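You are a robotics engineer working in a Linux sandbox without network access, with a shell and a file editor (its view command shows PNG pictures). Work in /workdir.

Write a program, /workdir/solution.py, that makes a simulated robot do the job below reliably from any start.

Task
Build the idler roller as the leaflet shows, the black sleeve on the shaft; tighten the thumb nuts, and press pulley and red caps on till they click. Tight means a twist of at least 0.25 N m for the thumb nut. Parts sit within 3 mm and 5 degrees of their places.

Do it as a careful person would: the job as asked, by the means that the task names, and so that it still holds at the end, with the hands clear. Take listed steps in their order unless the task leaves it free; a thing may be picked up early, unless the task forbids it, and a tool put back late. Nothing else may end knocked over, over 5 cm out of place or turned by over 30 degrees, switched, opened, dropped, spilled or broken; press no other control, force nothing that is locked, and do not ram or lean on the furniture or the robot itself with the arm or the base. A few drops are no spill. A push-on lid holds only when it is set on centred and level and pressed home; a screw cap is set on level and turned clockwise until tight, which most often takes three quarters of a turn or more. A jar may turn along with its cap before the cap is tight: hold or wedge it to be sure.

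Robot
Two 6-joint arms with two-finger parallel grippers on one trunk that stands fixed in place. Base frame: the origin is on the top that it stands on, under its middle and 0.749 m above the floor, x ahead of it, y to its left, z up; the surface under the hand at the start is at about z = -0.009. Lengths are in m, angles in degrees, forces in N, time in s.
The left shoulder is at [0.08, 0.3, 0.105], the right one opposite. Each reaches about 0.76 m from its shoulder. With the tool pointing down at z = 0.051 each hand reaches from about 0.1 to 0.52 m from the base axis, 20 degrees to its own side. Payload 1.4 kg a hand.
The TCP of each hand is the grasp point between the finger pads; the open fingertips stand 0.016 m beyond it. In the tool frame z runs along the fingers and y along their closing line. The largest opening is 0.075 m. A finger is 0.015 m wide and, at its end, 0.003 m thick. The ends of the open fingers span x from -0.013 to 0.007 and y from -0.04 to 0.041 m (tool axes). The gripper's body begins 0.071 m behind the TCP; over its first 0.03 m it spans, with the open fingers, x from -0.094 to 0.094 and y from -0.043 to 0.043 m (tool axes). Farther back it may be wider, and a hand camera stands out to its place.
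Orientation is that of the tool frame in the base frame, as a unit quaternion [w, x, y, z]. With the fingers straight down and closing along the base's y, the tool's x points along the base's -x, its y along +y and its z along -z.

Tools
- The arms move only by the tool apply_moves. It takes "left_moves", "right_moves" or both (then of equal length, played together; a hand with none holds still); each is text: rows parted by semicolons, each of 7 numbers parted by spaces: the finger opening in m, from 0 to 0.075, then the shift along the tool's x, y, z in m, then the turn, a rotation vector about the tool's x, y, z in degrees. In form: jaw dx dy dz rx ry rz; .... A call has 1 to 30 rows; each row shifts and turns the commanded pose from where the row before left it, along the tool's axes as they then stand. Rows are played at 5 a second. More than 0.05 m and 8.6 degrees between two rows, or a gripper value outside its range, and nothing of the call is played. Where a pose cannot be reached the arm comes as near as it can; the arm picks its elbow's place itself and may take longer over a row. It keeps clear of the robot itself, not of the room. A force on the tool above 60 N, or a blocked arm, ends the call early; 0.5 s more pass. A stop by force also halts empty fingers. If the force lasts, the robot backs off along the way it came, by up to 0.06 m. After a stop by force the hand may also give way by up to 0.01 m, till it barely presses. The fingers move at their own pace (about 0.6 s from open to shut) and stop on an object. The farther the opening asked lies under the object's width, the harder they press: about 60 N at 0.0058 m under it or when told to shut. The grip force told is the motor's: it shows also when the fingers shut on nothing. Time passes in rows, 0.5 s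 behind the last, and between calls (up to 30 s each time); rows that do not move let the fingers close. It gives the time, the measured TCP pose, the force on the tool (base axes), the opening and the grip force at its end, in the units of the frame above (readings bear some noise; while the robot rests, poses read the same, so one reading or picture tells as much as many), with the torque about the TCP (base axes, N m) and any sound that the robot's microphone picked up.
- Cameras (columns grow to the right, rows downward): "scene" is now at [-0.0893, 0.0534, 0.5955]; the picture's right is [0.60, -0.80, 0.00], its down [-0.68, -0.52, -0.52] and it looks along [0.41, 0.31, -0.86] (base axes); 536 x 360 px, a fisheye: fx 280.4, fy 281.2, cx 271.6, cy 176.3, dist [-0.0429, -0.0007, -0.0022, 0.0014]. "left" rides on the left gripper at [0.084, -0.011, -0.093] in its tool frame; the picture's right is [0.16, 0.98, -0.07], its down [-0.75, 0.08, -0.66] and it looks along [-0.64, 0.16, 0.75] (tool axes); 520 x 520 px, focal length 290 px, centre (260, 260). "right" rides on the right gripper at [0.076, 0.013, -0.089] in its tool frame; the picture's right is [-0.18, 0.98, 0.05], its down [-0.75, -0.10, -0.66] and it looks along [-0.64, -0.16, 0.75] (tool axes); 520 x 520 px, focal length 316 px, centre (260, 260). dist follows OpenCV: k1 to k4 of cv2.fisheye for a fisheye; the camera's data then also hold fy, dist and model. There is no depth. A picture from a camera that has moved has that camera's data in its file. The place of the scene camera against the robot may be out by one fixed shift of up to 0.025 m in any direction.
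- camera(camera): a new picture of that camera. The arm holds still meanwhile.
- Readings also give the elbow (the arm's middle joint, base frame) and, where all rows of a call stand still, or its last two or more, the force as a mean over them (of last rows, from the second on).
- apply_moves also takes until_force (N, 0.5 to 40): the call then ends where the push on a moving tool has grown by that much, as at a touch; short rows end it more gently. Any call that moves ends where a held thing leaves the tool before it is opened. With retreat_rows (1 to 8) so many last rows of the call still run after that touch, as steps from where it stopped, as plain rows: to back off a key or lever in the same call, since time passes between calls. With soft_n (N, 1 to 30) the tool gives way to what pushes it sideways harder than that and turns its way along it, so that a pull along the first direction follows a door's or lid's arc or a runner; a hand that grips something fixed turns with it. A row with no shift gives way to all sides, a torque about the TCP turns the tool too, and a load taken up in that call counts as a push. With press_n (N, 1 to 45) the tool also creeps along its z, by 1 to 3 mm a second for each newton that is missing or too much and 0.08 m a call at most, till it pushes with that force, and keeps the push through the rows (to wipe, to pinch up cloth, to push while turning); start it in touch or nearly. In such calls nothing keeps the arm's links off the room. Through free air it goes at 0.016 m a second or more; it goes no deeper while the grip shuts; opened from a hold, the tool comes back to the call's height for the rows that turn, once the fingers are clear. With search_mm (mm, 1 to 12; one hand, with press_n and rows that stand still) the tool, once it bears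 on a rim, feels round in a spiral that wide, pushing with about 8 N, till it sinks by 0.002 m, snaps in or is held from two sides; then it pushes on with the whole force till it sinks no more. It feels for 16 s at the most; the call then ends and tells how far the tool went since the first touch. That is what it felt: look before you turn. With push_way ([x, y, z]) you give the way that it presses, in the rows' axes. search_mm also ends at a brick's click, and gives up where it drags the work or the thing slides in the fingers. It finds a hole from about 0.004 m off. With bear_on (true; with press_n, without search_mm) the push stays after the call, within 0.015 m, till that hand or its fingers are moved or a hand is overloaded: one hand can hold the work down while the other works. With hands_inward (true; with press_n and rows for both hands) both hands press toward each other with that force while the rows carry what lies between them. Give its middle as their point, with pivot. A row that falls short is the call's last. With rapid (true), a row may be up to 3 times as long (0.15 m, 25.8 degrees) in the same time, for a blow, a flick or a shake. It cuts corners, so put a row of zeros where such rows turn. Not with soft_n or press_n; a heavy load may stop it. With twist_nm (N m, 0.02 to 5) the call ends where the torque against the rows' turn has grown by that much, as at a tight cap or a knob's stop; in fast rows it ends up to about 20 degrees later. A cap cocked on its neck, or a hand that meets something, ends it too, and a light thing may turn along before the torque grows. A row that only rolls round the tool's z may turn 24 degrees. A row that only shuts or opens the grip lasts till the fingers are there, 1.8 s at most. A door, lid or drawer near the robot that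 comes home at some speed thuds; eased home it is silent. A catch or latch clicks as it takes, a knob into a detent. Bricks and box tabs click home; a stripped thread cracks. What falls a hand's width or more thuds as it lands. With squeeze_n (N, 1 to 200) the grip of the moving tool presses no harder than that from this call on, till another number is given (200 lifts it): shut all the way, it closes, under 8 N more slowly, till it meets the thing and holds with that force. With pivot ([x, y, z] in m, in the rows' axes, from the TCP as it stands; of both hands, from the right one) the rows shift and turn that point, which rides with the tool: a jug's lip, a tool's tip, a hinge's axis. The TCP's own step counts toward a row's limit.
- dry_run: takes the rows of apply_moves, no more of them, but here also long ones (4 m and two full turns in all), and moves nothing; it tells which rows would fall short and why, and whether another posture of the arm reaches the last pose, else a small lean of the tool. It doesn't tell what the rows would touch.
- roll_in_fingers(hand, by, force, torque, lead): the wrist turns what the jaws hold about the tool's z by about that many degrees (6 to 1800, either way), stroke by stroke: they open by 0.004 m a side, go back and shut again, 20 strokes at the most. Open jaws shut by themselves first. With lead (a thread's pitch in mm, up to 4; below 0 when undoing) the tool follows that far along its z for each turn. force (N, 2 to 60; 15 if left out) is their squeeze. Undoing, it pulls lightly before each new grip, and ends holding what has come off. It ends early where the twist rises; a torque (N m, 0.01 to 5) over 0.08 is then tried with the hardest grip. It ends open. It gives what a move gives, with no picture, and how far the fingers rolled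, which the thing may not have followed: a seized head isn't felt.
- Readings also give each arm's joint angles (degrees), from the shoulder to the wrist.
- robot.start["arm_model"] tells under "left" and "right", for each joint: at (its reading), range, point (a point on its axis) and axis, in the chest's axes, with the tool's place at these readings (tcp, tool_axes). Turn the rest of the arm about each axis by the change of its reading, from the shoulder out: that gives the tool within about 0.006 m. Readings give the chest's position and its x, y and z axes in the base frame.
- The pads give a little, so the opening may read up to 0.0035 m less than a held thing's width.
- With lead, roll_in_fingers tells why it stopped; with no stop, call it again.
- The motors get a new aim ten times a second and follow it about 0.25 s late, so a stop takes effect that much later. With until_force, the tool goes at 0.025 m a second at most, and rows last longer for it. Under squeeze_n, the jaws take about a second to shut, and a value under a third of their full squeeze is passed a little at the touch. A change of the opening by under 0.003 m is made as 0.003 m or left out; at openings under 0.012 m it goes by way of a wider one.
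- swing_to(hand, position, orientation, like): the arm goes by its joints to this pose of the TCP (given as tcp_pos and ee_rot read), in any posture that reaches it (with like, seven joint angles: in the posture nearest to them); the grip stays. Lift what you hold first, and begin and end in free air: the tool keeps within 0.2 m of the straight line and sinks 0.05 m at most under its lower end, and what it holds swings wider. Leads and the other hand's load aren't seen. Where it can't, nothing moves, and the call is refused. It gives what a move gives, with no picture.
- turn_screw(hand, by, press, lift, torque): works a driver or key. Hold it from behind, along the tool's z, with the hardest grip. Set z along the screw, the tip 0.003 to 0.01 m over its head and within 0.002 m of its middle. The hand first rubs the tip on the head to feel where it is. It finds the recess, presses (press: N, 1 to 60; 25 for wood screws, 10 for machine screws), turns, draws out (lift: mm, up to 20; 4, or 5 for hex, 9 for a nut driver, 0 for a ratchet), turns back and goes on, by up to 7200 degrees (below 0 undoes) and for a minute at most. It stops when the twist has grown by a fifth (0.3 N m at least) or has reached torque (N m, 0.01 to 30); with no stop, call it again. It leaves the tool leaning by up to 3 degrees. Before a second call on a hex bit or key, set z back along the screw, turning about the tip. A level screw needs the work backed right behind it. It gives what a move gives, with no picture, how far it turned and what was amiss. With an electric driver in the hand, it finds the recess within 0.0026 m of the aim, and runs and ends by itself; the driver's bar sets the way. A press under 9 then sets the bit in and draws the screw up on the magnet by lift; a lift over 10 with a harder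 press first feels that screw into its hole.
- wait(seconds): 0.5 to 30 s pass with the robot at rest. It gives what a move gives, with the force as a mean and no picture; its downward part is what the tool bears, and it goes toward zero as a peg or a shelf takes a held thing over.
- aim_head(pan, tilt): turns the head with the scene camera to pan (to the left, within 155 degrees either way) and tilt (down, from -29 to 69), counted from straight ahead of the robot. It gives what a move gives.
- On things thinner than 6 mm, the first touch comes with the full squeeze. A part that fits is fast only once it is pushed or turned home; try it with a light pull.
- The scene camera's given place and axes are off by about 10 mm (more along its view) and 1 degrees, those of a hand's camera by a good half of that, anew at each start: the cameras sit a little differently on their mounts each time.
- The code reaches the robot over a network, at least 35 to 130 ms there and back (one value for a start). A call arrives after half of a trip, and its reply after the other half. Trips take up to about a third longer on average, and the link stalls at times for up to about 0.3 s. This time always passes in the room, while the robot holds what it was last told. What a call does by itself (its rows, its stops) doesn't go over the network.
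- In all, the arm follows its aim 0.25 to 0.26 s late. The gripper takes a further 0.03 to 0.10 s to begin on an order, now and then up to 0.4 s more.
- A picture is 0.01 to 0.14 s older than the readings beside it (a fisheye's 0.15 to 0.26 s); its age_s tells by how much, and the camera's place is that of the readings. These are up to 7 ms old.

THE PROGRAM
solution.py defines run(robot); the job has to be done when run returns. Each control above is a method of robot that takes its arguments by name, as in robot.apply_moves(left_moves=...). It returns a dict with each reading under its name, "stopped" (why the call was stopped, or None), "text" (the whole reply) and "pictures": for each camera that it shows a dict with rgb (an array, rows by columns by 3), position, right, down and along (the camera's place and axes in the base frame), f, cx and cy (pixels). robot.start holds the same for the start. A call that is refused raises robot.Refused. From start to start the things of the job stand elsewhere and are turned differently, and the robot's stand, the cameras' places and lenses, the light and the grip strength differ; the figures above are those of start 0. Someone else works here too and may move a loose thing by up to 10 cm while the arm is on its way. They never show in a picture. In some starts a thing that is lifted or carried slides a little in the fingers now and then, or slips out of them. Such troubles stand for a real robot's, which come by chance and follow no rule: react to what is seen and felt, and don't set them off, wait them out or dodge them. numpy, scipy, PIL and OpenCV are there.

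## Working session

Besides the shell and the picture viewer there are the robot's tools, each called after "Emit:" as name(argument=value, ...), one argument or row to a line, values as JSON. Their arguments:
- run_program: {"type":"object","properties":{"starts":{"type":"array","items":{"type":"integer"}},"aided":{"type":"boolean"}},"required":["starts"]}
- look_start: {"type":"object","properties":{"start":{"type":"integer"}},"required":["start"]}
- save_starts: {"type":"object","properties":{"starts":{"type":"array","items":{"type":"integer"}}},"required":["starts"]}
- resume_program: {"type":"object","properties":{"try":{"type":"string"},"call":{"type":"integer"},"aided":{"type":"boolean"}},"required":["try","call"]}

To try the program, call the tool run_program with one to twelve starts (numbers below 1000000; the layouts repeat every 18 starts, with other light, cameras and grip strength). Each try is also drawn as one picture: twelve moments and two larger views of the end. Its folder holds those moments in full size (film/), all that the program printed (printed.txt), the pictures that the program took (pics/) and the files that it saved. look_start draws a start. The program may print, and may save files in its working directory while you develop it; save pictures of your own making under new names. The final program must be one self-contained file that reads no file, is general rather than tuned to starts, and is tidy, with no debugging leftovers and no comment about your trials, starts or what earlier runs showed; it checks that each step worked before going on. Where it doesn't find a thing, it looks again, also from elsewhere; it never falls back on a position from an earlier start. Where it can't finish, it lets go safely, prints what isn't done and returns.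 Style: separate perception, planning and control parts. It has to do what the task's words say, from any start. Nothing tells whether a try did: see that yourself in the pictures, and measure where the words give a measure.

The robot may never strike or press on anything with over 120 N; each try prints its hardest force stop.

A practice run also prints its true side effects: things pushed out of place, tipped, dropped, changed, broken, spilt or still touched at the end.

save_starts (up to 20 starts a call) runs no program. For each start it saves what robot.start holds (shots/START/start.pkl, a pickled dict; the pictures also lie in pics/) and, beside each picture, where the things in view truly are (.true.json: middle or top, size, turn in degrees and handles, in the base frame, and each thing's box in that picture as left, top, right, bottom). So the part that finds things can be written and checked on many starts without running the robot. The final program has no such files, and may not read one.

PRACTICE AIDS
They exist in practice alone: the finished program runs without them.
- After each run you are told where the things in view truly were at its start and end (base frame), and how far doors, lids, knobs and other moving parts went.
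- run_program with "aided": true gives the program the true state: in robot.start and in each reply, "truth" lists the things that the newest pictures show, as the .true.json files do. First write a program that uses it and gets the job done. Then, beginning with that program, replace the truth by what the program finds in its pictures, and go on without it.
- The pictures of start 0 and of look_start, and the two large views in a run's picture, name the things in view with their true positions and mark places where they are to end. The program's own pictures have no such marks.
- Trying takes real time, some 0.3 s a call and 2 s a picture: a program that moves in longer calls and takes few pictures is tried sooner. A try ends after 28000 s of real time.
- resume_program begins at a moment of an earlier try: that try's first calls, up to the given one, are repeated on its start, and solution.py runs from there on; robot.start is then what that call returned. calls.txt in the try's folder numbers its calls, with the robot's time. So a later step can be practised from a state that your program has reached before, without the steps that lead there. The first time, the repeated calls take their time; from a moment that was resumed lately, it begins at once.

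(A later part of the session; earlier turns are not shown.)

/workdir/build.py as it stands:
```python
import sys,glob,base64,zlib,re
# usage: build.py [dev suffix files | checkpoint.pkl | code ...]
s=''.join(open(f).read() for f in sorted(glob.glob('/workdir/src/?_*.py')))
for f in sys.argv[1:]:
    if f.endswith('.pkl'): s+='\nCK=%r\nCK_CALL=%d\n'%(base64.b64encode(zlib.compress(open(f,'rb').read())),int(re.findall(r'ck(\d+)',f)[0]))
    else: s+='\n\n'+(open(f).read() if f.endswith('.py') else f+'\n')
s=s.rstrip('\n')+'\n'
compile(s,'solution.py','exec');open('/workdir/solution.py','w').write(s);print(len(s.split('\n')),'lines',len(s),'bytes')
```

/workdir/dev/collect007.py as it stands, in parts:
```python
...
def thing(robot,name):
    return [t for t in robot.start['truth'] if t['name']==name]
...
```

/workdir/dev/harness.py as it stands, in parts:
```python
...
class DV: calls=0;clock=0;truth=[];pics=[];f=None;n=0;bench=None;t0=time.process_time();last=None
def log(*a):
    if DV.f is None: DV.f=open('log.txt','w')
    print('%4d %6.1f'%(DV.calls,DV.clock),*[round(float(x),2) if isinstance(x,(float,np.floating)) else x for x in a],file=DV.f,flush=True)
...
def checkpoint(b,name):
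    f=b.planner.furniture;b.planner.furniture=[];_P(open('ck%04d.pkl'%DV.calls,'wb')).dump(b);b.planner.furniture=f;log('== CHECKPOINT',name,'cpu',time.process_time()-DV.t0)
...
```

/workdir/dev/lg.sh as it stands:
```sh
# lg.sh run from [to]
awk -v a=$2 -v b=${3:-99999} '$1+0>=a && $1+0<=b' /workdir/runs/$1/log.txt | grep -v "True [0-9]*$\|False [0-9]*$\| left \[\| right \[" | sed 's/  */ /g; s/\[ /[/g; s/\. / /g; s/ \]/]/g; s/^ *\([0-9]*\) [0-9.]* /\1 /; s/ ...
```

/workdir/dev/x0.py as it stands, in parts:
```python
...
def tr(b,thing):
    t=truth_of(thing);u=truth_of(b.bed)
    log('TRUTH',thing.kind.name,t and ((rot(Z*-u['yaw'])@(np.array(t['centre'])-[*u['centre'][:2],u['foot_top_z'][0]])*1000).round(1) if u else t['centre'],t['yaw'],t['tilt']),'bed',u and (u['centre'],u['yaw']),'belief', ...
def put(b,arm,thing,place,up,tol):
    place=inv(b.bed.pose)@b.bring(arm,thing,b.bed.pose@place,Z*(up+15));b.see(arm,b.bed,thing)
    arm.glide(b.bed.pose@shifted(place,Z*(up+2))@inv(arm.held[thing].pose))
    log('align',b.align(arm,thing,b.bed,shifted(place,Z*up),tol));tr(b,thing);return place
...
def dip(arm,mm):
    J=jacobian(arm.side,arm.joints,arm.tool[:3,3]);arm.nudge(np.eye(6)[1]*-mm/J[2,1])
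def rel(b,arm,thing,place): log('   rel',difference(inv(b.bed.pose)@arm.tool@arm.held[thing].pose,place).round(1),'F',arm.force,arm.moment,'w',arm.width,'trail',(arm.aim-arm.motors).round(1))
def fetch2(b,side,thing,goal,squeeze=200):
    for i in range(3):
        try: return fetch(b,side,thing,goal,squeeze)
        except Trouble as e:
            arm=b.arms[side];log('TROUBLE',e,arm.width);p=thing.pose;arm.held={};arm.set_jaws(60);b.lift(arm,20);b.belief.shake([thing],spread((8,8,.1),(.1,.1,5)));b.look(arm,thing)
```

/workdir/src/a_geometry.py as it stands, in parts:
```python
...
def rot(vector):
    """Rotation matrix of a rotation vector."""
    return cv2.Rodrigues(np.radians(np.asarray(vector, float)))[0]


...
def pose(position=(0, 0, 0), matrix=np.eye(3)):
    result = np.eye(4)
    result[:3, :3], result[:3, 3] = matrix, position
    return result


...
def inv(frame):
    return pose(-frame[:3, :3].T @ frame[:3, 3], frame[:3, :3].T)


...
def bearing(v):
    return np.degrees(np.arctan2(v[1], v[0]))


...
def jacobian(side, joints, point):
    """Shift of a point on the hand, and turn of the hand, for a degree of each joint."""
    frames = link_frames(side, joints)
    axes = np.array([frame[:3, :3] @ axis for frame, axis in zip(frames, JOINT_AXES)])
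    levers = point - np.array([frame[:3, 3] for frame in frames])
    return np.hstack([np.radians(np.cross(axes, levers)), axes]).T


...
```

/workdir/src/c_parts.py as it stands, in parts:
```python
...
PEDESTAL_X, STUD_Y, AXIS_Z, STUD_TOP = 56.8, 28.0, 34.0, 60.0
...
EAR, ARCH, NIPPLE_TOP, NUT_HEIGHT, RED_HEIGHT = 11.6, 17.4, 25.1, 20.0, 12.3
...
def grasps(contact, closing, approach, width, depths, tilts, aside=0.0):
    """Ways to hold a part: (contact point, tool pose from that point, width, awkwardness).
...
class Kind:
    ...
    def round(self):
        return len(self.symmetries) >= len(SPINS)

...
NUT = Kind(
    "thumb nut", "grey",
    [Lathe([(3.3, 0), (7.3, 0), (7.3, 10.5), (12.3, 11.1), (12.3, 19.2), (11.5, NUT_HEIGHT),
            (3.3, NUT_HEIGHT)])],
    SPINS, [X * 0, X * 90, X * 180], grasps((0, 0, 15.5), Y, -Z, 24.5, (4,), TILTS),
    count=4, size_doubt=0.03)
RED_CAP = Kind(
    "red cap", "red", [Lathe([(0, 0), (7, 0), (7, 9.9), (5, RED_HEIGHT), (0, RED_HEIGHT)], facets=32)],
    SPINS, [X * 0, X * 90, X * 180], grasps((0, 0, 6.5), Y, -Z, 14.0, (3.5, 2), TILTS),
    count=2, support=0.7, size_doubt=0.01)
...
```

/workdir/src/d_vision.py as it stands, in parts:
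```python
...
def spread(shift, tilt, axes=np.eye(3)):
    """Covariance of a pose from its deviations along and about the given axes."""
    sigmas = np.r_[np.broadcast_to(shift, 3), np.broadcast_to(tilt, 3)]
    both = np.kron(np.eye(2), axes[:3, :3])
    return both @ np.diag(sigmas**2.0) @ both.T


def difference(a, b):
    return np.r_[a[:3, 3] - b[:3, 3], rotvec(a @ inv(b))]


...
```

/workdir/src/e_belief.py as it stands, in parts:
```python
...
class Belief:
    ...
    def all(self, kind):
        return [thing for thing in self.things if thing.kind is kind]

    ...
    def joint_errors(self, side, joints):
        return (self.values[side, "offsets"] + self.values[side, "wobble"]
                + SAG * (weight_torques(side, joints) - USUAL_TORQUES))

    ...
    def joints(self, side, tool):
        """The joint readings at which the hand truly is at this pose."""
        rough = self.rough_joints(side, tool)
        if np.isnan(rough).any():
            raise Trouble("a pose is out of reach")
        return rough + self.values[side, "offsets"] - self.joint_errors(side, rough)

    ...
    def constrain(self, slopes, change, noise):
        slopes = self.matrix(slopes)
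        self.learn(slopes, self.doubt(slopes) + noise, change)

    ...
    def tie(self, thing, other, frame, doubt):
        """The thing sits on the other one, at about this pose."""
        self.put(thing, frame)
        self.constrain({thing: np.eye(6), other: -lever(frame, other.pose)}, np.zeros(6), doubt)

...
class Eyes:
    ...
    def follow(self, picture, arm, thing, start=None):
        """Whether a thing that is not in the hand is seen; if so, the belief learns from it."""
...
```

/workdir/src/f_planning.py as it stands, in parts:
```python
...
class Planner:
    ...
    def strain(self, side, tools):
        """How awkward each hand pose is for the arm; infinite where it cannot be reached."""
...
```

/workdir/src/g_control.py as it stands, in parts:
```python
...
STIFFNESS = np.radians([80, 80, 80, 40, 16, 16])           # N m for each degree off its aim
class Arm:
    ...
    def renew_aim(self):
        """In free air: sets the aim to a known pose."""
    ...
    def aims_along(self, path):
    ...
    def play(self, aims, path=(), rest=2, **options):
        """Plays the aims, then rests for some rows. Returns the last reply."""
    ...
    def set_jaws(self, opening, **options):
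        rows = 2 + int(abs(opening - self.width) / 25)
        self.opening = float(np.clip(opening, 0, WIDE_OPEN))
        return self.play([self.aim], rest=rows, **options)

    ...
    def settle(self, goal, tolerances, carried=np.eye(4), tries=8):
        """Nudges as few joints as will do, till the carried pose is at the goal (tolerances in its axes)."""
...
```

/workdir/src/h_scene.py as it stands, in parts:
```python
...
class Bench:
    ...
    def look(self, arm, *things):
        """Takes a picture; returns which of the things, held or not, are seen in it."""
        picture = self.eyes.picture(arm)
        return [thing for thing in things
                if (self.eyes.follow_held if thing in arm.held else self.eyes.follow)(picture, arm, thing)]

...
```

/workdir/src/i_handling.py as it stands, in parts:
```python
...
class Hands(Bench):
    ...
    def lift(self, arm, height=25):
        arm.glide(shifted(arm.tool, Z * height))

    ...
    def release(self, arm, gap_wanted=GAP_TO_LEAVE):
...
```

```bash
cd /workdir && cat src/d_*.py
```

```text
# ======================================================================================
# Perception: pictures and the fitting of shapes to their edges
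# ======================================================================================

# Bounds of log(red / green) and log(blue / green) in a white-balanced picture.
COLOURS = {
    "green": (-9, -0.18, -0.6, 0.04),
    "blue": (-9, -0.12, 0.18, 9),
    "red": (0.5, 9, -0.7, 0.4),
    "bronze": (0.15, 0.8, -9, -0.22),
    "yellow": (0.05, 0.55, -9, -0.35),
    "grey": (-0.2, 0.17, -0.17, 0.2),
}


def camera_frame(data):
    u, _, v = np.linalg.svd(np.array([data["right"], data["down"], data["along"]]).T)
    return pose(np.array(data["position"]) * 1000, u @ v)


class Picture:
    """A pinhole picture, its camera's pose, and the (shape, pose) pairs that block its view."""

    def __init__(self, rgb, focal, centre, camera, white=(1, 1, 1), blockers=()):
        self.rgb, self.focal, self.centre = rgb, focal, np.array(centre) - 0.5
        self.camera, self.white, self.blockers = camera, np.float32(white), list(blockers)
        self.size = np.array(rgb.shape[1::-1])
        channels = cv2.cvtColor(rgb, cv2.COLOR_RGB2YCrCb) * np.float32([1, 1.5, 1.5])
        self.features = cv2.GaussianBlur(channels, (0, 0), 0.6)
        self.cache = {}

    @property
    def eye(self):
        return self.camera[:3, 3]

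    def project(self, points):
        local = (points - self.eye) @ self.camera[:3, :3]
        return local[..., :2] / np.maximum(local[..., 2:], 1e-3) * self.focal + self.centre

    def on_level(self, pixels, height):
        """Where the pixels' rays meet a level plane; far away for rays that miss it."""
        flat = (np.asarray(pixels, float) - self.centre) / self.focal
        rays = flat @ self.camera[:3, :2].T + self.camera[:3, 2]
        return self.eye + rays * (height - self.eye[2]) / np.minimum(rays[..., 2:], -1e-3)

    def frames(self, points, margin=4):
        pixels = self.project(points)
        return np.all((pixels > margin) & (pixels < self.size - 1 - margin), -1)

    def shows(self, points, blockers=()):
        shown = self.frames(points)
        for shape, frame in [*self.blockers, *blockers]:
            local = inv(frame)
            shown[shown] = ~shape.hides(apply(local, self.eye), apply(local, points[shown]), -0.8)
        return shown

    def sample(self, image, points):
        x, y = np.clip(np.round(self.project(points)), 0, self.size - 1).astype(int).T
        return image[y, x]

    def colour(self, name):
        if name not in self.cache:
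            light = np.log(cv2.GaussianBlur(self.rgb / self.white, (0, 0), 1.0) + 4)
            red, blue = light[..., 0] - light[..., 1], light[..., 2] - light[..., 1]
            a, b, c, d = COLOURS[name]
            self.cache[name] = np.float32((red > a) & (red < b) & (blue > c) & (blue < d))
        return self.cache[name]

    def directions(self, shrink):
        """Edge directions as vectors of the doubled angle, in the shrunk picture."""
        if shrink not in self.cache:
            small = cv2.GaussianBlur(shrunk(self.features, shrink), (0, 0), 0.8)
            gx, gy = (cv2.Sobel(small, cv2.CV_32F, k, 1 - k) / 8 for k in (1, 0))
            xx, yy, xy = (gx * gx).sum(2), (gy * gy).sum(2), (gx * gy).sum(2)
            around = cv2.GaussianBlur(xx + yy, (0, 0), 2.0)
            self.cache[shrink] = np.dstack([xx - yy, 2 * xy]) / (xx + yy + 5 + 0.2 * around)[..., None]
        return self.cache[shrink]

    def agreement(self, pixels, normals, shrink):
        """For each row of pixels, how well the edges there run across the normals."""
        grid = np.float32((pixels + 0.5) / shrink - 0.5)
        seen = cv2.remap(self.directions(shrink), grid, None, cv2.INTER_LINEAR)
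        return np.sum(seen * doubled(normals), 2).mean(1)

    def edges_across(self, pixels, normals, reach):
        """Offsets and strengths of the edges found along each normal."""
        steps = np.arange(-reach - 1.5, reach + 1.6, 0.5)
        profile = 0
        for aside in (-1.5, 0, 1.5):
            starts = pixels + aside * normals[:, ::-1] * [-1, 1]
            grid = np.float32(starts[:, None] + steps[:, None] * normals[:, None])
            profile = profile + cv2.remap(self.features, grid, None, cv2.INTER_CUBIC,
                                          borderMode=cv2.BORDER_REPLICATE) / 3
        slope = norm(profile[:, 2:] - profile[:, :-2])
        a, b, c = slope[:, :-2], slope[:, 1:-1], slope[:, 2:]
        peak = (b > a) & (b >= c)
        return steps[2:-2] + 0.25 * peak * (a - c) / np.minimum(a - 2 * b + c, -1e-6), b * peak

    def contour(self, shape, frame, blockers=()):
        """Indices of the shape's contour points that show, and their share of all."""
        index = shape.contour(apply(inv(frame), self.eye))
        shown = index[self.shows(apply(frame, shape.points[index]), blockers)]
        return shown, shape.lengths[shown].sum() / max(shape.lengths[index].sum(), 1e-9)

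    def trace(self, shape, index, frame):
        """Base-frame places, pixels and picture normals of contour points."""
        points = apply(frame, shape.points[index])
        pixels = self.project(points)
        along = unit(self.project(points + 0.1 * shape.tangents[index] @ frame[:3, :3].T) - pixels)
        return points, pixels, along[:, ::-1] * [1, -1]

    def sensitivity(self, points, normals):
        """Pixels along each normal for a millimetre of each point's shift."""
        local = (points - self.eye) @ self.camera[:3, :3]
        depth = -np.sum(normals * local[:, :2], 1) / local[:, 2]
        return np.c_[normals, depth] * self.focal / local[:, 2:] @ self.camera[:3, :3].T


def shrunk(image, shrink):
    return cv2.resize(image, None, fx=1 / shrink, fy=1 / shrink, interpolation=cv2.INTER_AREA)


def doubled(normals):
    a, b = np.moveaxis(normals, -1, 0)
    return np.float32(np.stack([a * a - b * b, 2 * a * b], -1))


def spread(shift, tilt, axes=np.eye(3)):
    """Covariance of a pose from its deviations along and about the given axes."""
    sigmas = np.r_[np.broadcast_to(shift, 3), np.broadcast_to(tilt, 3)]
    both = np.kron(np.eye(2), axes[:3, :3])
    return both @ np.diag(sigmas**2.0) @ both.T


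def difference(a, b):
    return np.r_[a[:3, 3] - b[:3, 3], rotvec(a @ inv(b))]


def moved(frame, change):
    return shifted(turned(frame, change[3:]), change[:3])


def lever(frame, about):
    """How a pose changes with another one to which it is fixed."""
    result = np.eye(6)
    result[:3, 3:] = np.radians(np.cross(np.eye(3), frame[:3, 3] - about[:3, 3])).T
    return result


@dataclass
class Fit:
    pose: np.ndarray
    covariance: np.ndarray
    support: float = 0.0    # share of the visible contour that lies on edges
    shown: float = 0.0      # share of the contour that is visible


def match_edges(offsets, strengths, width):
    """Each point's mean offset to the edges near it, and how sure that is."""
    weights = (strengths**2 / (strengths**2 + 16) * np.sqrt(np.minimum(strengths, 40) / 10)
               * np.exp(-0.5 * (offsets / width)**2))
    total = weights.sum(1)
    return (weights * offsets).sum(1) / (total + 1e-9), total / (total + 0.08)


def refine(picture, shape, start, prior, covariance, blockers=(), widths=(3, 2, 1.3, 0.9, 0.7)):
    """The pose near start at which the shape's contour lies on the picture's edges."""
    frame, stiffness = start, np.linalg.inv(covariance)
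    for stage, width in enumerate(widths):
        if stage % 2 == 0:
            index, shown = picture.contour(shape, frame, blockers)
        if len(index) < 10:
            return Fit(prior, covariance)
        _, origins, across = picture.trace(shape, index, frame)
        offsets, strengths = picture.edges_across(origins, across, np.ceil(2.5 * width + 1))
        for _ in range(4):
            points, pixels, normals = picture.trace(shape, index, frame)
            gone = np.sum((pixels - origins) * across, 1)
            misses, sure = match_edges(offsets - gone[:, None], strengths, width)
            slopes = picture.sensitivity(points, normals)
            slopes = np.c_[slopes, np.radians(np.cross(points - frame[:3, 3], slopes))]
            if shape.round:
                slopes[:, 3:] -= np.outer(slopes[:, 3:] @ frame[:3, 2], frame[:3, 2])
            weighted = slopes.T * sure * shape.weights[index] / (2 * width)**2
            information = weighted @ slopes + stiffness
            frame = moved(frame, np.linalg.solve(
                information, weighted @ misses + stiffness @ difference(prior, frame)))
    seen = unit(cv2.remap(picture.directions(1), np.float32(pixels[None]), None, cv2.INTER_LINEAR)[0])
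    parallel = np.sum(seen * doubled(normals), 1) > 0.6
    support = np.average(sure * parallel, weights=shape.weights[index] + 1e-9)
    return Fit(frame, np.linalg.inv(information), support, shown)


def slide(picture, kind, frame, reach, shrink, index=None):
    """Best match within reach (shrunk pixels) of the pose: its score and its shift in pixels."""
    key = (shrink, kind.colour, reach)
    if key not in picture.cache:
        layers = [*np.moveaxis(picture.directions(shrink), 2, 0),
                  shrunk(picture.colour(kind.colour), shrink)]
        picture.cache[key] = [sliding_window_view(np.pad(layer, 2 * reach + 1), (2 * reach + 1,) * 2)
                              for layer in layers]
    cosines, sines, colour = picture.cache[key]

    def windows(layer, pixels):
        cells = np.round((pixels + 0.5) / shrink + reach + 0.5)
        x, y = np.clip(cells, 0, np.array(layer.shape[1::-1]) - 1).astype(int).T
        return layer[y, x].reshape(len(x), -1)

    if index is None:
        index = kind.shape.coarse_contour(apply(inv(frame), picture.eye))
    _, pixels, normals = picture.trace(kind.shape, index, frame)
    cosine, sine = doubled(normals).T
    scores = cosine @ windows(cosines, pixels) + sine @ windows(sines, pixels)
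    scores = scores / len(index) + 0.5 * windows(colour, picture.project(apply(frame, kind.core))).mean(0)
    row, column = divmod(scores.argmax(), 2 * reach + 1)
    return scores.max(), (np.array([column, row]) - reach) * shrink


def track(picture, kind, prior, covariance, reach, blockers=()):
    """Finds a thing again within about reach (mm) of where it is believed to be."""
    index, _ = picture.contour(kind.shape, prior, blockers)
    if len(index) < 10:
        return Fit(prior, covariance)
    size = apply(inv(picture.camera) @ prior, kind.shape.points[index].mean(0))[2] / picture.focal
    shrink = 1 if reach < 16 * size else 2
    _, shift = slide(picture, kind, prior, int(reach / size / shrink) + 1, shrink,
                     index[::len(index) // 250 + 1])
    start = shifted(prior, picture.camera[:3, :2] @ shift * size)
    return refine(picture, kind.shape, start, prior, covariance, blockers)


# ======================================================================================
# Perception: finding things in a picture
# ======================================================================================

def surroundings(picture, shape, frame, distance=4.0):
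    """Pixels on a ring a little outside the shape's outline."""
    hull = cv2.convexHull(np.float32(picture.project(apply(frame, shape.points[::3]))))[:, 0]
    ring = np.vstack([hull, hull[:1]])
    along = np.r_[0, np.cumsum(norm(np.diff(ring, axis=0)))]
    at = np.linspace(0, along[-1], 48, endpoint=False)
    ring = np.c_[np.interp(at, along, ring[:, 0]), np.interp(at, along, ring[:, 1])]
    normals = np.array([normal for _, _, normal, _ in polygon_sides(ring)])
    ring += normals * max(3.0, distance * picture.focal / norm(frame[:3, 3] - picture.eye))
    x, y = np.clip(np.round(ring), 0, picture.size - 1).astype(int).T
    return y, x


def looks_like(picture, kind, frame, blockers=()):
    """Whether the inside of the outline has the colour of that kind of part."""
    core = apply(frame, kind.core)
    core = core[picture.shows(core, blockers)]
    return len(core) < 3 or picture.sample(picture.colour(kind.colour), core).mean() > 0.4


def stands_out(picture, kind, frame):
    """Whether the outline parts a thing from its surroundings, unlike a patch of something else."""
    ring, light = surroundings(picture, kind.shape, frame), picture.features[..., 0]
    if kind.colour != "grey":
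        return picture.colour(kind.colour)[ring].mean() < 0.35
    if kind is NUT:
        face = frame @ pose(Z * NUT.shape.high[2] * (frame[2, 2] > 0))
        hole, rim = (np.median(picture.sample(light, apply(face, [heading(a) * radius for a in range(0, 360, 30)])))
                     for radius in (2, 5.3))
        return abs(frame[2, 2]) < 0.7 or hole < 0.85 * max(rim, 0.7 * np.median(light[ring]))
    inside = picture.sample(picture.features, apply(frame, kind.core))
    outside = np.median(picture.features[ring], 0)
    if kind is SLEEVE and np.percentile(inside[:, 0], 25) > 0.6 * np.percentile(light, 90):
        return False
    return np.median(norm((inside - outside) * [1, 2, 2])) > 0.25 * outside[0]


def detect(picture, kind, floor, rests, where=lambda point: True, blockers=(), height_doubt=5):
    """All things of a kind that lie on the floor height in one of the rests, best first."""
    shape, reach = kind.shape, 14

    def shrink_at(point):
        return max(1, round(2 * shape.radius * picture.focal / norm(point - picture.eye) / 60))

    def best_of(rest, yaws, point, shrink, cells):
        frames = [kind.lying(rest, yaw, np.r_[point[:2], floor]) for yaw in yaws]
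        results = [slide(picture, kind, frame, cells, shrink) for frame in frames]
        best = int(np.argmax([score for score, _ in results]))
        score, shift = results[best]
        return score, yaws[best], picture.on_level(picture.project(point) + shift, point[2])

    def worth_trying(pixel, point, shrink):
        size = reach + 0.5 * shape.radius * picture.focal / norm(point - picture.eye) / shrink
        (x0, y0), (x1, y1) = np.maximum(pixel / shrink + [[-size], [size]], 0).astype(int)
        edges = norm(picture.directions(shrink)[y0:y1, x0:x1]) > 0.4
        colour = picture.colour(kind.colour)[y0 * shrink:y1 * shrink, x0 * shrink:x1 * shrink]
        return edges.sum() > 25 and colour.sum() > (shape.radius * picture.focal / norm(point - picture.eye))**2 / 8

    found = []
    for rest in rests:
        height = apply(kind.lying(rest, 0, Z * floor), shape.middle)[2]
        step = 10 if shape.radius > 40 else 20
        upright = kind.round and abs(rot(rest)[2, 2]) > 0.9
        yaws = [0] if upright else range(0, 360 if kind in (SHAFT, NUT, RED_CAP) or rest[1] else 180, step)
        leads, row = [], 10
        while row < picture.size[1]:
            shrink = shrink_at(picture.on_level([picture.centre[0], row], height))
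            pixels = np.array([(x, row) for x in range(10, picture.size[0], 2 * reach * shrink - 3)])
            points = picture.on_level(pixels, height)
            leads += [best_of(rest, yaws, point, shrink, reach)
                      for pixel, point, shown in zip(pixels, points, picture.shows(points))
                      if shown and where(point) and worth_trying(pixel, point, shrink)]
            row += 2 * reach * shrink - 3
        tried = []
        for score, yaw, point in sorted(leads, key=lambda lead: -lead[0]):
            if score < 0.5 or len(tried) > kind.count + 3:
                break
            if any(norm(point - other) < 12 for other in tried):
                continue
            tried.append(point)
            for share in (1, 0.5, 0.25):
                near = [yaw + step * share * k + flip for k in (0, -1, 1)
                        for flip in ((0, 180) if kind is SHAFT else (0,))]
                shrink = max(1, round(shrink_at(point) * max(share, 0.5)))
                _, yaw, point = best_of(rest, near[:1] if upright else near, point, shrink, 7)
            start = kind.lying(rest, yaw, np.r_[point[:2], floor])
            doubt = spread((15, 15, height_doubt), (2, 2, 15))
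            if kind is SHELL and start[2, 1] < -0.5:
                doubt = doubt + spread(0, (0, 0, 15), start)
            fit = refine(picture, shape, start, start, doubt, blockers, (4, 3, 2, 1.3, 0.9, 0.7))
            if (fit.support > kind.support and fit.shown > 0.75 and stands_out(picture, kind, fit.pose)
                    and looks_like(picture, kind, fit.pose, blockers)):
                found.append(fit)
    kept = []
    for fit in sorted(found, key=lambda fit: -fit.support):
        if not any(overlap(kind, fit.pose, kind, other.pose) for other in kept):
            kept.append(fit)
    return kept


def overlap(kind, frame, other, other_frame, slack=3.0):
    """Whether two things would take up the same room."""
    core = apply(inv(other_frame) @ frame, kind.core)
    return np.mean(other.shape.distance(core) < slack) > 0.3


def find_tray(pictures, parts, table):
    """The pose and size of the tray round these points, by the straight edges of its rim."""
    middle = np.r_[parts[:, :2].mean(0), table]

    def best_rim(yaw):
        normal, along = heading(yaw), heading(yaw + 90)
        offsets = ((parts - middle) @ normal).max() + np.arange(8, 170, 1.5)
        starts = middle + offsets[:, None, None] * normal + np.arange(-100, 101, 10)[:, None] * along
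        total, count = 0, 20
        for picture in pictures:
            inside = ((picture.eye - middle) @ normal < offsets)[:, None, None]
            for points in (starts + Z * TRAY_RIM - normal * np.where(inside, 0, 3),
                           starts + inside * (Z * TRAY_FLOOR - 3 * normal)):
                pixels = picture.project(points)
                normals = unit(picture.project(points + along) - pixels)[..., ::-1] * [1, -1]
                total = total + picture.agreement(pixels, normals, 2) * points.shape[1]
                count = count + picture.frames(points).sum(1)
        scores = total / count
        return scores.max(), offsets[scores.argmax()]

    scores, offsets = np.array([best_rim(yaw) for yaw in range(360)]).T.reshape(2, 4, 90)
    yaw = scores.sum(0).argmax()
    ahead, left, behind, right = offsets[:, yaw]
    frame = pose(middle, rot(Z * yaw)) @ pose(((ahead - behind) / 2, (left - right) / 2, 0))
    return frame, (ahead + behind, left + right)


def fit_mount(side, shots):
    """The hand camera's pose in the tool frame, its colour cast and the fit's support, from views of the fingers.

    Each shot is a picture whose camera pose is the stated one in the tool frame, and the opening.
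    """
    stated = shots[0][0].camera
    doubt = lever(np.eye(4), stated) @ spread((6, 3, 6), 0.4) @ lever(np.eye(4), stated).T

    def fitted(start, widths):
        fit, supports = Fit(np.eye(4), doubt), []
        for picture, opening in shots:
            fit = refine(picture, hand_shape(side, opening), start, fit.pose, fit.covariance, widths=widths)
            start = fit.pose
            supports.append(fit.support)
        return np.mean(supports), fit.pose

    shifts = np.mgrid[-21:22:1.5, -21:22:1.5, -12:13:1.5].reshape(3, 29, -1)[[1, 2, 0]].transpose(1, 2, 0)
    scores = 0
    for picture, opening in shots:
        shape = hand_shape(side, opening)
        index = shape.contour(picture.eye)
        points, _, normals = picture.trace(shape, index[shape.weights[index] > 0.5][::4], np.eye(4))
        scores = scores + np.array([picture.agreement(picture.project(points + level[:, None]), normals, 4)
                                    for level in shifts])
    starts = [pose(shifts[level, scores[level].argmax()]) for level in np.argsort(-scores.max(1))[:7]]
    _, best = max((fitted(start, (3, 1.5, 1)) for start in starts), key=lambda each: each[0])
    support, hand = fitted(best, (1.5, 0.9))
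    white = np.mean([picture.sample(picture.rgb, apply(hand, list(itertools.product(
        range(-18, 3, 2), (opening / 2 + 1, -opening / 2 - 1), range(-35, -12, 2))))) for picture, opening in shots], (0, 1))
    return inv(hand) @ stated, np.float32(white / white[1]), support


def head_picture(data):
    """The fisheye's picture as a pinhole camera that looks straight down would take it."""
    fisheye = camera_frame(data)
    camera = pose(fisheye[:3, 3], np.array([-Y, -X, -Z]).T)
    focal, centre, size = 260.0, (560.5, 700.5), (1120, 700)
    pixels = np.dstack(np.meshgrid(np.arange(size[0]), np.arange(size[1]))) + 0.5
    rays = np.dstack([(pixels - centre) / focal, np.ones(size[::-1])]) @ camera[:3, :3].T @ fisheye[:3, :3]
    theta = np.arctan2(norm(rays[..., :2]), rays[..., 2])
    radius = theta * np.polyval([*data["dist"][::-1], 1], theta**2)
    source = unit(rays[..., :2]) * radius[..., None] * [data["f"], data["fy"]] + [data["cx"], data["cy"]]
    rgb = cv2.remap(data["rgb"], np.float32(source - 0.5), None, cv2.INTER_CUBIC)
    picture = Picture(rgb, focal, centre, camera)
    bench = np.array([(x, y, 0.0) for x in range(60, 420, 10) for y in range(-450, 451, 10)])
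    colours = picture.sample(cv2.blur(rgb, (3, 3)), bench) + 1.0
    colours = colours[colours[:, 1] > np.median(colours[:, 1])]
    # The bench may be greenish itself, so a little more green than it has must count.
    picture.white = np.float32(np.median(colours / colours[:, 1:2], 0) * [1.1, 1, 1.02])
    return picture


def find_leaflet(picture, bed):
    """The pose of the card that stands behind the bed, by the outline of its face."""
    half, depth, height = LEAFLET_SIZE
    corners = np.array([(-half, -depth, 0), (half, -depth, 0), (half, 0, height), (-half, 0, height)])
    sides = np.roll(corners, -1, 0) - corners
    points = np.vstack([corners + share * sides for share in np.linspace(0.03, 0.97, 16)])
    tangents = np.tile(unit(sides), (16, 1))
    places = apply(bed, list(itertools.product(range(-220, 221, 7), range(170, 420, 6), [0])))
    best = (-1, None)
    for yaw in np.arange(-40, 41, 2.0):
        axes = rot(Z * yaw) @ bed[:3, :3]
        pixels, ahead = (picture.project(places[:, None] + p @ axes.T) for p in (points, points + tangents))
        scores = picture.agreement(pixels, unit(ahead - pixels)[..., ::-1] * [1, -1], 3)
        best = max(best, (scores.max(), pose(places[scores.argmax()], axes)), key=lambda b: b[0])
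    return best
```

View /workdir/start0/pics/000_scene.png

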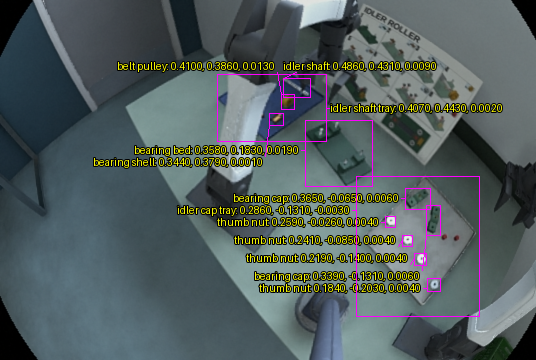

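```bash
cd /workdir && ls; ls runs; ls runs/015_start13; ls v | head -50; sh dev/lg.sh 015_start13 170
```

```text
build.py
dev
mont.py
pics
runs
sheet.py
shots
solution.py
src
start0
v
002_start0
003_start5
005_start8
006_start13
006_start3
006_start4
006_start8
007_start13
007_start3
007_start8
008_start3
008_start8
009_start13
009_start3
009_start8
010_start13
010_start8
011_start13
011_start8
012_start13
013_start13
014_start13
015_start13
calls.txt
ck0125.pkl
ck0132.pkl
ck0140.pkl
ck0149.pkl
ck0157.pkl
ck0167.pkl
ck0176.pkl
ck0184.pkl
film
film.png
log.txt
pics
pics.pkl
printed.txt
solution.py
a.png
b.png
sheet0.png
sheet1.png
173 bed s0.73 v0.39 [0.7 -0.1 0.7 0.1 -0.1 -0.1] m1
173 thumb nut s0.66 v1.00 [0.8 0 0.5 -0.4 0.4 0] m2
173 TRUTH thumb nut (array([54.9, -26.7, 59]), -110.0, 0) bed ([0.306, 0.054, 0.023], -99.0) belief [54.56 -26.92 57.14]
175 settle True 2 [0.1 -0.1 -0.9 0.5 -0.4 -0]
176 == CHECKPOINT stroke cpu 1.5
177 turned [-1.7 -0.8 -2 -0.5 0.4 1.8] [-4.4 -4.4 0.2] [0.16 0.02 0.06] 22.6
178 turned [-1 1.8 -1.2 0.6 -0.2 2.2] [2.2 2.1 0.4] [0.05 -0.19 0.06] 22.4
182 bed s0.75 v0.39 [0.2 -0 0.6 0.1 -0.1 -0] m1
182 thumb nut s0.60 v1.00 [0.8 -0 0.6 -0.2 0.2 0] m1
182 TRUTH thumb nut (array([54.9, -26.7, 58]), 17.0, 0) bed ([0.306, 0.054, 0.023], -99.0) belief [54.59 -26.93 56.61]
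183 settle True 1 [0.1 -0.1 -0.3 0.7 0 0.4]
184 == CHECKPOINT stroke cpu 1.7
184 == CHECKPOINT end cpu 1.7
184 scale 96.89 table -3.97
184 END cpu 1.7
```

```bash
cd /workdir && cat > dev/x2.py <<'EOF'
TOP=Hands
def main(b):
    s=.957;arm=b.arms['right'];thing=b.belief.all(NUT)[0];g=NUT.grasps[5]
    def tool(spin,z): return b.bed.pose@pose((PEDESTAL_X*s,-STUD_Y*s,z),rot(Z*spin))@g
    here=inv(b.bed.pose)@arm.tool@inv(g);s0=bearing(here[:,0]);z=here[2,3]
    sp=s0+np.arange(-240,241,8.);ok=np.isfinite(b.planner.strain('right',np.array([tool(x,z) for x in sp])));lo=hi=30
    while ok[lo-1]: lo-=1
    while ok[hi+1]: hi+=1
    log('range',sp[lo]-s0,sp[hi]-s0);at=30
    for k in range(10):
        for part in np.array_split(np.arange(at,lo-1,-1),2):
            path=[b.belief.joints('right',tool(sp[i],z-2)) for i in part]
            try: arm.play(arm.aims_along(path),path,0,twist_nm=.15)
            except Trouble as e: pass
            log('  turned',difference(arm.tool,tool(sp[part[-1]],z)).round(1),arm.force,arm.moment,arm.width)
            if not arm.aim_known: break
        stop=not arm.aim_known
        if stop: checkpoint(b,'stopped');log(DV.last['text'])
        arm.held={};arm.set_jaws(38);arm.renew_aim()
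        now=s0+(bearing((inv(b.bed.pose)@arm.tool@inv(g))[:,0])-s0+180)%360-180
        arm.follow([b.belief.joints('right',tool(x,z+2)) for x in np.arange(now,sp[hi]+1,7)]);at=hi
        b.belief.tie(thing,b.bed,b.bed.pose@pose((PEDESTAL_X*s,-STUD_Y*s,z)),spread((.2,.2,3),.3));b.look(arm,b.bed,thing);z=(inv(b.bed.pose)@thing.pose)[2,3];tr(b,thing)
        arm.settle(tool(sp[hi],z),(1.2,1.5,1.5,2,2,10));arm.set_jaws(0)
        checkpoint(b,'stroke')
        if stop: break
    checkpoint(b,'end')
EOF
python build.py dev/harness.py dev/x0.py dev/x2.py runs/015_start13/ck0184.pkl
```

```text
1909 lines 295389 bytes
```

Emit:
resume_program(
  try="015_start13",
  call=184,
  aided=true,
)

```text
start 13: the program ran to its end; ended at 335 s after 6 calls; force stops 0; side effects: idler nut0 is still touched; picture: runs/016_start13/film.png
truly, at the start (base frame, m): bearing bed middle [0.306, 0.054, 0.023], turned -99.0 degrees; bearing shell middle [0.323, 0.412, 0.005], turned 77.0 degrees; bearing shell middle [0.31, 0.358, 0.005], turned 77.0 degrees; bearing shell middle [0.291, 0.314, 0.005], turned 1.0 degrees; bearing shell middle [0.301, 0.241, 0.005], turned 45.0 degrees; idler shaft middle [0.452, 0.298, 0.012], turned -13.0 degrees; roller sleeve middle [0.397, 0.359, 0.017], turned -13.0 degrees; bearing cap middle [0.329, -0.202, 0.01], turned -83.0 degrees; bearing cap middle [0.348, -0.27, 0.01], turned 31.0 degrees; belt pulley middle [0.372, 0.256, 0.017], turned -13.0 degrees; nipple cap middle [0.324, -0.352, 0.004], turned -51.0 degrees; thumb nut middle [0.232, -0.19, 0.007], turned -7.0 degrees; thumb nut middle [0.23, -0.249, 0.007], turned 32.0 degrees; nipple cap middle [0.363, -0.329, 0.004], turned 64.0 degrees; thumb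 nut middle [0.223, -0.304, 0.007], turned -37.0 degrees; thumb nut middle [0.231, -0.37, 0.007], turned 8.0 degrees
truly, at the end (base frame, m): bearing bed middle [0.306, 0.054, 0.023], turned -99.0 degrees; bearing shell middle [0.323, 0.412, 0.005], turned 77.0 degrees; bearing shell middle [0.31, 0.358, 0.005], turned 77.0 degrees; bearing shell middle [0.291, 0.314, 0.005], turned 1.0 degrees; bearing shell middle [0.301, 0.241, 0.005], turned 45.0 degrees; idler shaft middle [0.452, 0.298, 0.012], turned -13.0 degrees; roller sleeve middle [0.397, 0.359, 0.017], turned -13.0 degrees; bearing cap middle [0.33, -0.202, 0.01], turned -83.0 degrees; bearing cap middle [0.298, 0.0, 0.041], turned 81.0 degrees; belt pulley middle [0.372, 0.256, 0.017], turned -13.0 degrees; thumb nut middle [0.271, 0.004, 0.052], turned 15.0 degrees; thumb nut middle [0.23, -0.249, 0.007], turned 32.0 degrees; thumb nut middle [0.223, -0.304, 0.007], turned -37.0 degrees; idler cap tray middle [0.296, -0.283, 0.001], turned -95.0 degrees; idler shaft tray middle [0.372, 0.315, 0.006], turned -103.0 degrees; idler roller leaflet middle [0.596, 0.008, 0.127], turned -98.0 degrees
```

```bash
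cd /workdir && grep -v "  p[0-9]\|settle" runs/016_start13/log.txt | tail -62 | head -42 | cut -c1-260
```

```text
 184    0.0 range -232.0 0.0
 185  330.4   >> apply_moves {'twist_nm': 0.15} stopped in row 4 (right hand): the torque grew by the amount asked; the commanded pose is now the measured one
 185  330.4   turned [  0.5   0.2   0.4  -0.2   0.2 110.3] [ 1.2 -0.8  0.3] [ 0.19  0.05 -0.03] 22.7
 185  330.4 == CHECKPOINT stopped cpu 0.18
 185  330.4 clock: 330.4
left_tcp_pos: [0.1493, 0.4575, 0.1325]
left_ee_rot: [-0.006, -0.504, 0.864, 0.002]
left_force: [0.2, 0.4, -0.1]
left_moment: [-0.01, -0.02, 0.01]
left_gripper_width: 0.075
left_finger_force: 0.0
left_joint angles: [-60.1, -9.8, 0.0, 112.0, 78.4, 90.5, 0.4]
left_elbow: [0.048, 0.2781, 0.365]
right_tcp_pos: [0.2708, 0.0143, 0.0736]
right_ee_rot: [-0.024, 0.996, -0.087, 0.006]
right_force: [1.2, -0.8, 0.3]
right_moment: [0.19, 0.05, -0.03]
right_gripper_width: 0.0227
right_finger_force: 55.8
right_joint angles: [62.3, 18.3, 0.0, 95.2, 63.8, 89.5, -107.7]
right_elbow: [0.108, -0.2089, 0.356]
right joints allow a turn about the tool's z of: [230.0, 0.0]
chest position: [-0.0, 0.0001, 0.1051]
chest axes: [[1.0, 0.0, 0.0], [0.0, 1.0, 0.0], [0.0, 0.0, 1.0]]
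head pan, tilt: [2.2, 45.1]
stopped in row 4 (right hand): the torque grew by the amount asked; the commanded pose is now the measured one
 189  333.7 TRUTH thumb nut (array([ 54.9, -26.7,  58. ]), 15.0, 0) bed ([0.306, 0.054, 0.023], -99.0) belief [ 54.34 -26.79  56.83]
 190  335.4 == CHECKPOINT stroke cpu 0.3
 190  335.4 == CHECKPOINT end cpu 0.31
 190  335.4 scale 96.9 table -3.96
 190  335.4 left [-0.64  0.48 -0.33  0.65 -0.38 -2.82] [-0.53  2.91  0.72  0.17 -0.79 -0.  ] [-0.49 -0.11 -0.2  -0.09  0.13  0.05]
 190  335.4 right [-0.18  1.66 -0.71  2.05  0.77 -1.53] [ 0.36 -2.65 -1.2  -0.16 -1.41  0.  ] [-0.36  0.04 -0.83 -0.22 -0.05  0.02]
 190  335.4    bed [301.6  54.3  24.7] [ 0. -0.  1.] -0.0 True 34
 190  335.4    bearing cap [292.7   0.5  43.1] [0.01 0.01 1.  ] 0.01 True 8
 190  335.4    bearing cap [ 325.6 -202.    12.2] [-0. -0.  1.] -0.0 False 4
 190  335.4    thumb nut [266.5   4.9  52.9] [0. 0. 1.] -0.0 False 14
 190  335.4    thumb nut [ 225.2 -248.7    9.3] [-0. -0.  1.] 0.0 False 3
 190  335.4    red cap [ 319.  -353.5    6.5] [0. 0. 1.] -0.0 False 4
 190  335.4    red cap [ 359.1 -329.9    6.3] [-0.  0.  1.] -0.0 False 4
 190  335.4    thumb nut [ 217.6 -305.     9.5] [0. 0. 1.] -0.0 False 3
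 190  335.4    thumb nut [ 225.3 -371.1    9.6] [ 0. -0.  1.] 0.0 False 2
 190  335.4    shell [289.  314.7   7. ] [ 1.    0.01 -0.  ] 1.0 False 4
```

```bash
cd /workdir && sed -i 's/twist_nm=.15/twist_nm=.4/' dev/x2.py && python build.py dev/harness.py dev/x0.py dev/x2.py runs/015_start13/ck0184.pkl
```

```text
1909 lines 295388 bytes
```

Emit:
resume_program(
  try="015_start13",
  call=184,
  aided=true,
)

```text
start 13: the program ran to its end; ended at 339 s after 3 calls; force stops 0; side effects: the hand isn't clear of idler top1; picture: runs/017_start13/film.png
truly, at the start (base frame, m): bearing bed middle [0.306, 0.054, 0.023], turned -99.0 degrees; bearing shell middle [0.323, 0.412, 0.005], turned 77.0 degrees; bearing shell middle [0.31, 0.358, 0.005], turned 77.0 degrees; bearing shell middle [0.291, 0.314, 0.005], turned 1.0 degrees; bearing shell middle [0.301, 0.241, 0.005], turned 45.0 degrees; idler shaft middle [0.452, 0.298, 0.012], turned -13.0 degrees; roller sleeve middle [0.397, 0.359, 0.017], turned -13.0 degrees; bearing cap middle [0.329, -0.202, 0.01], turned -83.0 degrees; bearing cap middle [0.348, -0.27, 0.01], turned 31.0 degrees; belt pulley middle [0.372, 0.256, 0.017], turned -13.0 degrees; nipple cap middle [0.324, -0.352, 0.004], turned -51.0 degrees; thumb nut middle [0.232, -0.19, 0.007], turned -7.0 degrees; thumb nut middle [0.23, -0.249, 0.007], turned 32.0 degrees; nipple cap middle [0.363, -0.329, 0.004], turned 64.0 degrees; thumb nut middle [0.223, -0.304, 0.007], turned -37.0 degrees; thumb nut middle [0.231, -0.37, 0.007], turned 8.0 degrees
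truly, at the end (base frame, m): bearing bed middle [0.306, 0.054, 0.023], turned -99.0 degrees; bearing shell middle [0.323, 0.412, 0.005], turned 77.0 degrees; bearing shell middle [0.31, 0.358, 0.005], turned 77.0 degrees; bearing shell middle [0.291, 0.314, 0.005], turned 1.0 degrees; bearing shell middle [0.301, 0.241, 0.005], turned 45.0 degrees; idler shaft middle [0.452, 0.298, 0.012], turned -13.0 degrees; roller sleeve middle [0.397, 0.359, 0.017], turned -13.0 degrees; bearing cap middle [0.33, -0.202, 0.01], turned -83.0 degrees; bearing cap middle [0.298, 0.0, 0.041], turned 81.0 degrees; belt pulley middle [0.372, 0.256, 0.017], turned -13.0 degrees; thumb nut middle [0.271, 0.004, 0.051], turned 145.0 degrees; thumb nut middle [0.23, -0.249, 0.007], turned 32.0 degrees; thumb nut middle [0.223, -0.304, 0.007], turned -37.0 degrees; idler shaft tray middle [0.372, 0.315, 0.006], turned -103.0 degrees; idler cap tray middle [0.296, -0.283, 0.001], turned -95.0 degrees; idler roller leaflet middle [0.596, 0.008, 0.127], turned -98.0 degrees
* rest] for row in self.rows_to(aim)]
                                     ~~~~^^^^
IndexError: list index out of range
```

```bash
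cd /workdir && grep "turned\|>>\|TRUTH\|CHECK" runs/017_start13/log.txt | cut -c1-220
```

```text
 185  333.9   turned [-2.  -1.1 -0.4 -0.5  0.3  1.9] [-3.5 -3.4 -0.2] [0.01 0.17 0.05] 22.7
 186  337.7   turned [-1.5  1.7  0.5  0.7 -0.3  2.1] [2.7 2.2 2. ] [-0.1  -0.1   0.06] 22.7
```

```bash
cd /workdir && sed -i 's/now=s0+(bearing((inv(b.bed.pose)@arm.tool@inv(g))\[:,0\])-s0+180)%360-180/s1=sp[part[-1]];now=s1+(bearing((inv(b.bed.pose)@arm.tool@inv(g))[:,0])-s1+180)%360-180/' dev/x2.py && python build.py dev/harness.py dev/x0.py dev/x2.py runs/015_start13/ck0184.pkl
```

```text
1909 lines 295404 bytes
```

Emit:
resume_program(
  try="015_start13",
  call=184,
  aided=true,
)

```text
start 13: the program ran to its end; ended at 437 s after 46 calls; force stops 0; side effects: idler nut0 is still touched; picture: runs/018_start13/film.png
truly, at the start (base frame, m): bearing bed middle [0.306, 0.054, 0.023], turned -99.0 degrees; bearing shell middle [0.323, 0.412, 0.005], turned 77.0 degrees; bearing shell middle [0.31, 0.358, 0.005], turned 77.0 degrees; bearing shell middle [0.291, 0.314, 0.005], turned 1.0 degrees; bearing shell middle [0.301, 0.241, 0.005], turned 45.0 degrees; idler shaft middle [0.452, 0.298, 0.012], turned -13.0 degrees; roller sleeve middle [0.397, 0.359, 0.017], turned -13.0 degrees; bearing cap middle [0.329, -0.202, 0.01], turned -83.0 degrees; bearing cap middle [0.348, -0.27, 0.01], turned 31.0 degrees; belt pulley middle [0.372, 0.256, 0.017], turned -13.0 degrees; nipple cap middle [0.324, -0.352, 0.004], turned -51.0 degrees; thumb nut middle [0.232, -0.19, 0.007], turned -7.0 degrees; thumb nut middle [0.23, -0.249, 0.007], turned 32.0 degrees; nipple cap middle [0.363, -0.329, 0.004], turned 64.0 degrees; thumb nut middle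 [0.223, -0.304, 0.007], turned -37.0 degrees; thumb nut middle [0.231, -0.37, 0.007], turned 8.0 degrees
truly, at the end (base frame, m): bearing bed middle [0.306, 0.054, 0.023], turned -99.0 degrees; bearing shell middle [0.323, 0.412, 0.005], turned 77.0 degrees; bearing shell middle [0.31, 0.358, 0.005], turned 77.0 degrees; bearing shell middle [0.291, 0.314, 0.005], turned 1.0 degrees; bearing shell middle [0.301, 0.241, 0.005], turned 45.0 degrees; idler shaft middle [0.452, 0.298, 0.012], turned -13.0 degrees; roller sleeve middle [0.397, 0.359, 0.017], turned -13.0 degrees; bearing cap middle [0.33, -0.202, 0.01], turned -83.0 degrees; bearing cap middle [0.298, 0.0, 0.04], turned 81.0 degrees; belt pulley middle [0.372, 0.256, 0.017], turned -13.0 degrees; thumb nut middle [0.271, 0.004, 0.05], turned -171.0 degrees; thumb nut middle [0.23, -0.249, 0.007], turned 32.0 degrees; thumb nut middle [0.223, -0.304, 0.007], turned -37.0 degrees; idler cap tray middle [0.296, -0.283, 0.001], turned -95.0 degrees; idler shaft tray middle [0.372, 0.315, 0.006], turned -103.0 degrees; idler roller leaflet middle [0.596, 0.008, 0.127], turned -98.0 degrees
```

```bash
cd /workdir && grep "turned\|>>\|TRUTH\|CHECK" runs/018_start13/log.txt | cut -c1-220
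```

```text
 185  333.5   turned [-1.9 -1.2 -0.5 -0.4  0.1  2. ] [-2.9 -2.5 -0.2] [-0.06  0.2   0.05] 22.7
 186  337.3   turned [-1.5  1.7  0.4  0.7 -0.   2. ] [2.3 1.6 1.8] [ 0.04 -0.23  0.06] 22.7
 190  347.0 TRUTH thumb nut (array([ 54.9, -26.7,  57. ]), 145.0, 0) bed ([0.306, 0.054, 0.023], -99.0) belief [ 54.36 -26.78  56.  ]
 197  355.6 == CHECKPOINT stroke cpu 0.28
 198  359.6   turned [-1.8 -0.9 -0.8 -0.6  0.6  2. ] [-3.1 -2.8  0.5] [0.06 0.18 0.02] 22.7
 199  363.4   turned [-1.   1.2  0.   0.5 -0.1  1.9] [2.1 0.4 1.3] [ 0.23 -0.19  0.09] 22.7
 203  372.9 TRUTH thumb nut (array([ 54.9, -26.7,  57. ]), -85.0, 0) bed ([0.306, 0.054, 0.023], -99.0) belief [ 54.36 -26.78  55.56]
 204  374.5 == CHECKPOINT stroke cpu 0.49
 205  378.5   turned [-1.2  0.1 -0.4 -0.3  0.6  1.9] [-1.7 -1.7  1.3] [-0.08  0.26  0.04] 22.2
 206  382.3   turned [-0.6  0.6  0.4  0.3 -0.2  2.2] [2.1 1.8 0.7] [ 0.07 -0.3   0.06] 22.2
 210  392.0 TRUTH thumb nut (array([ 54.9, -26.7,  56. ]), 47.0, 0) bed ([0.306, 0.054, 0.023], -99.0) belief [ 54.36 -26.78  54.74]
 215  398.3 == CHECKPOINT stroke cpu 0.73
 216  402.2   turned [-1.7 -0.5 -1.5 -0.5  0.8  1.8] [-3.  -2.8 -0.1] [-0.01  0.19  0.06] 22.7
 217  406.4   turned [ 0.1 -0.2 -0.5  0.3 -0.2  4. ] [4.1 0.6 1.2] [ 0.05 -0.01  0.54] 22.2
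 221  416.2 TRUTH thumb nut (array([ 54.9, -26.7,  56. ]), -162.0, 0) bed ([0.306, 0.054, 0.023], -99.0) belief [ 54.34 -26.78  54.31]
 222  417.9 == CHECKPOINT stroke cpu 0.94
 223  421.9   turned [-1.3  0.4 -0.4 -0.6  0.7  3.7] [-3.7 -3.6  0.8] [ 0.03 -0.01  0.2 ] 22.6
 224  425.7   >> apply_moves {'twist_nm': 0.4} stopped in row 13 (right hand): the torque grew by the amount asked; the commanded pose is now the measured one
 224  425.7   turned [-2.2  0.4 -0.3  0.4 -0.6 46.6] [-3.6 -1.5  0.3] [-0.16  0.08 -0.29] 22.7
 224  425.7 == CHECKPOINT stopped cpu 0.99
 228  434.2 TRUTH thumb nut (array([ 54.9, -26.7,  56. ]), -171.0, 0) bed ([0.306, 0.054, 0.023], -99.0) belief [ 54.37 -26.79  54.48]
 230  437.0 == CHECKPOINT stroke cpu 1.15
 230  437.0 == CHECKPOINT end cpu 1.15
```

```bash
cd /workdir && cat >> dev/x0.py <<'EOF'
def push(arm,F,point,rows=4,base=None,**k):
    J=jacobian(arm.side,arm.joints+arm.belief.joint_errors(arm.side,arm.joints),point)
    tau=np.degrees(J[:3]).T@F/1000;aim=(arm.motors if base is None else base)+tau/STIFFNESS
    return arm.play([arm.aim+(aim-arm.aim)*(i+1)/rows for i in range(rows)],**k)
EOF
cat > dev/x3.py <<'EOF'
TOP=Hands
def main(b):
    arm=b.arms['right'];arm.held={};arm.set_jaws(38);b.lift(arm,40);b.belief.all(NUT)[0].built=True
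    b.belief.constrain({'scale':[[1]]},np.array([.957-b.belief.scale]),[[1e-10]]);s=b.belief.scale
    thing=b.belief.all(RED_CAP)[0];place=pose(np.array([PEDESTAL_X,0,AXIS_Z+NIPPLE_TOP])*s)
    fetch2(b,'right',thing,b.bed.pose@place)
    place=put(b,arm,thing,place,3,(.5,.5,1.2,2,2,30));checkpoint(b,'above');b.place=place
    for i in range(3): dip(arm,3);rel(b,arm,thing,place)
    b.look(arm,b.bed,thing);tr(b,thing);checkpoint(b,'touch')
    for F in (4,8,12,16,20,25,30,36,42):
        r=push(arm,-Z*F,thing.middle);log(F);rel(b,arm,thing,place)
        if 'click' in r['text']: log(r.keys(),r.get('sound'));break
    b.look(arm,b.bed,thing);tr(b,thing)
    push(arm,Z*0,thing.middle);rel(b,arm,thing,place);b.look(arm,b.bed,thing);tr(b,thing)
    b.release(arm);b.lift(arm,25);b.look(arm,b.bed,thing);tr(b,thing)
EOF
python build.py dev/harness.py dev/x0.py dev/x3.py runs/018_start13/ck0230.pkl
```

```text
1902 lines 295120 bytes
```

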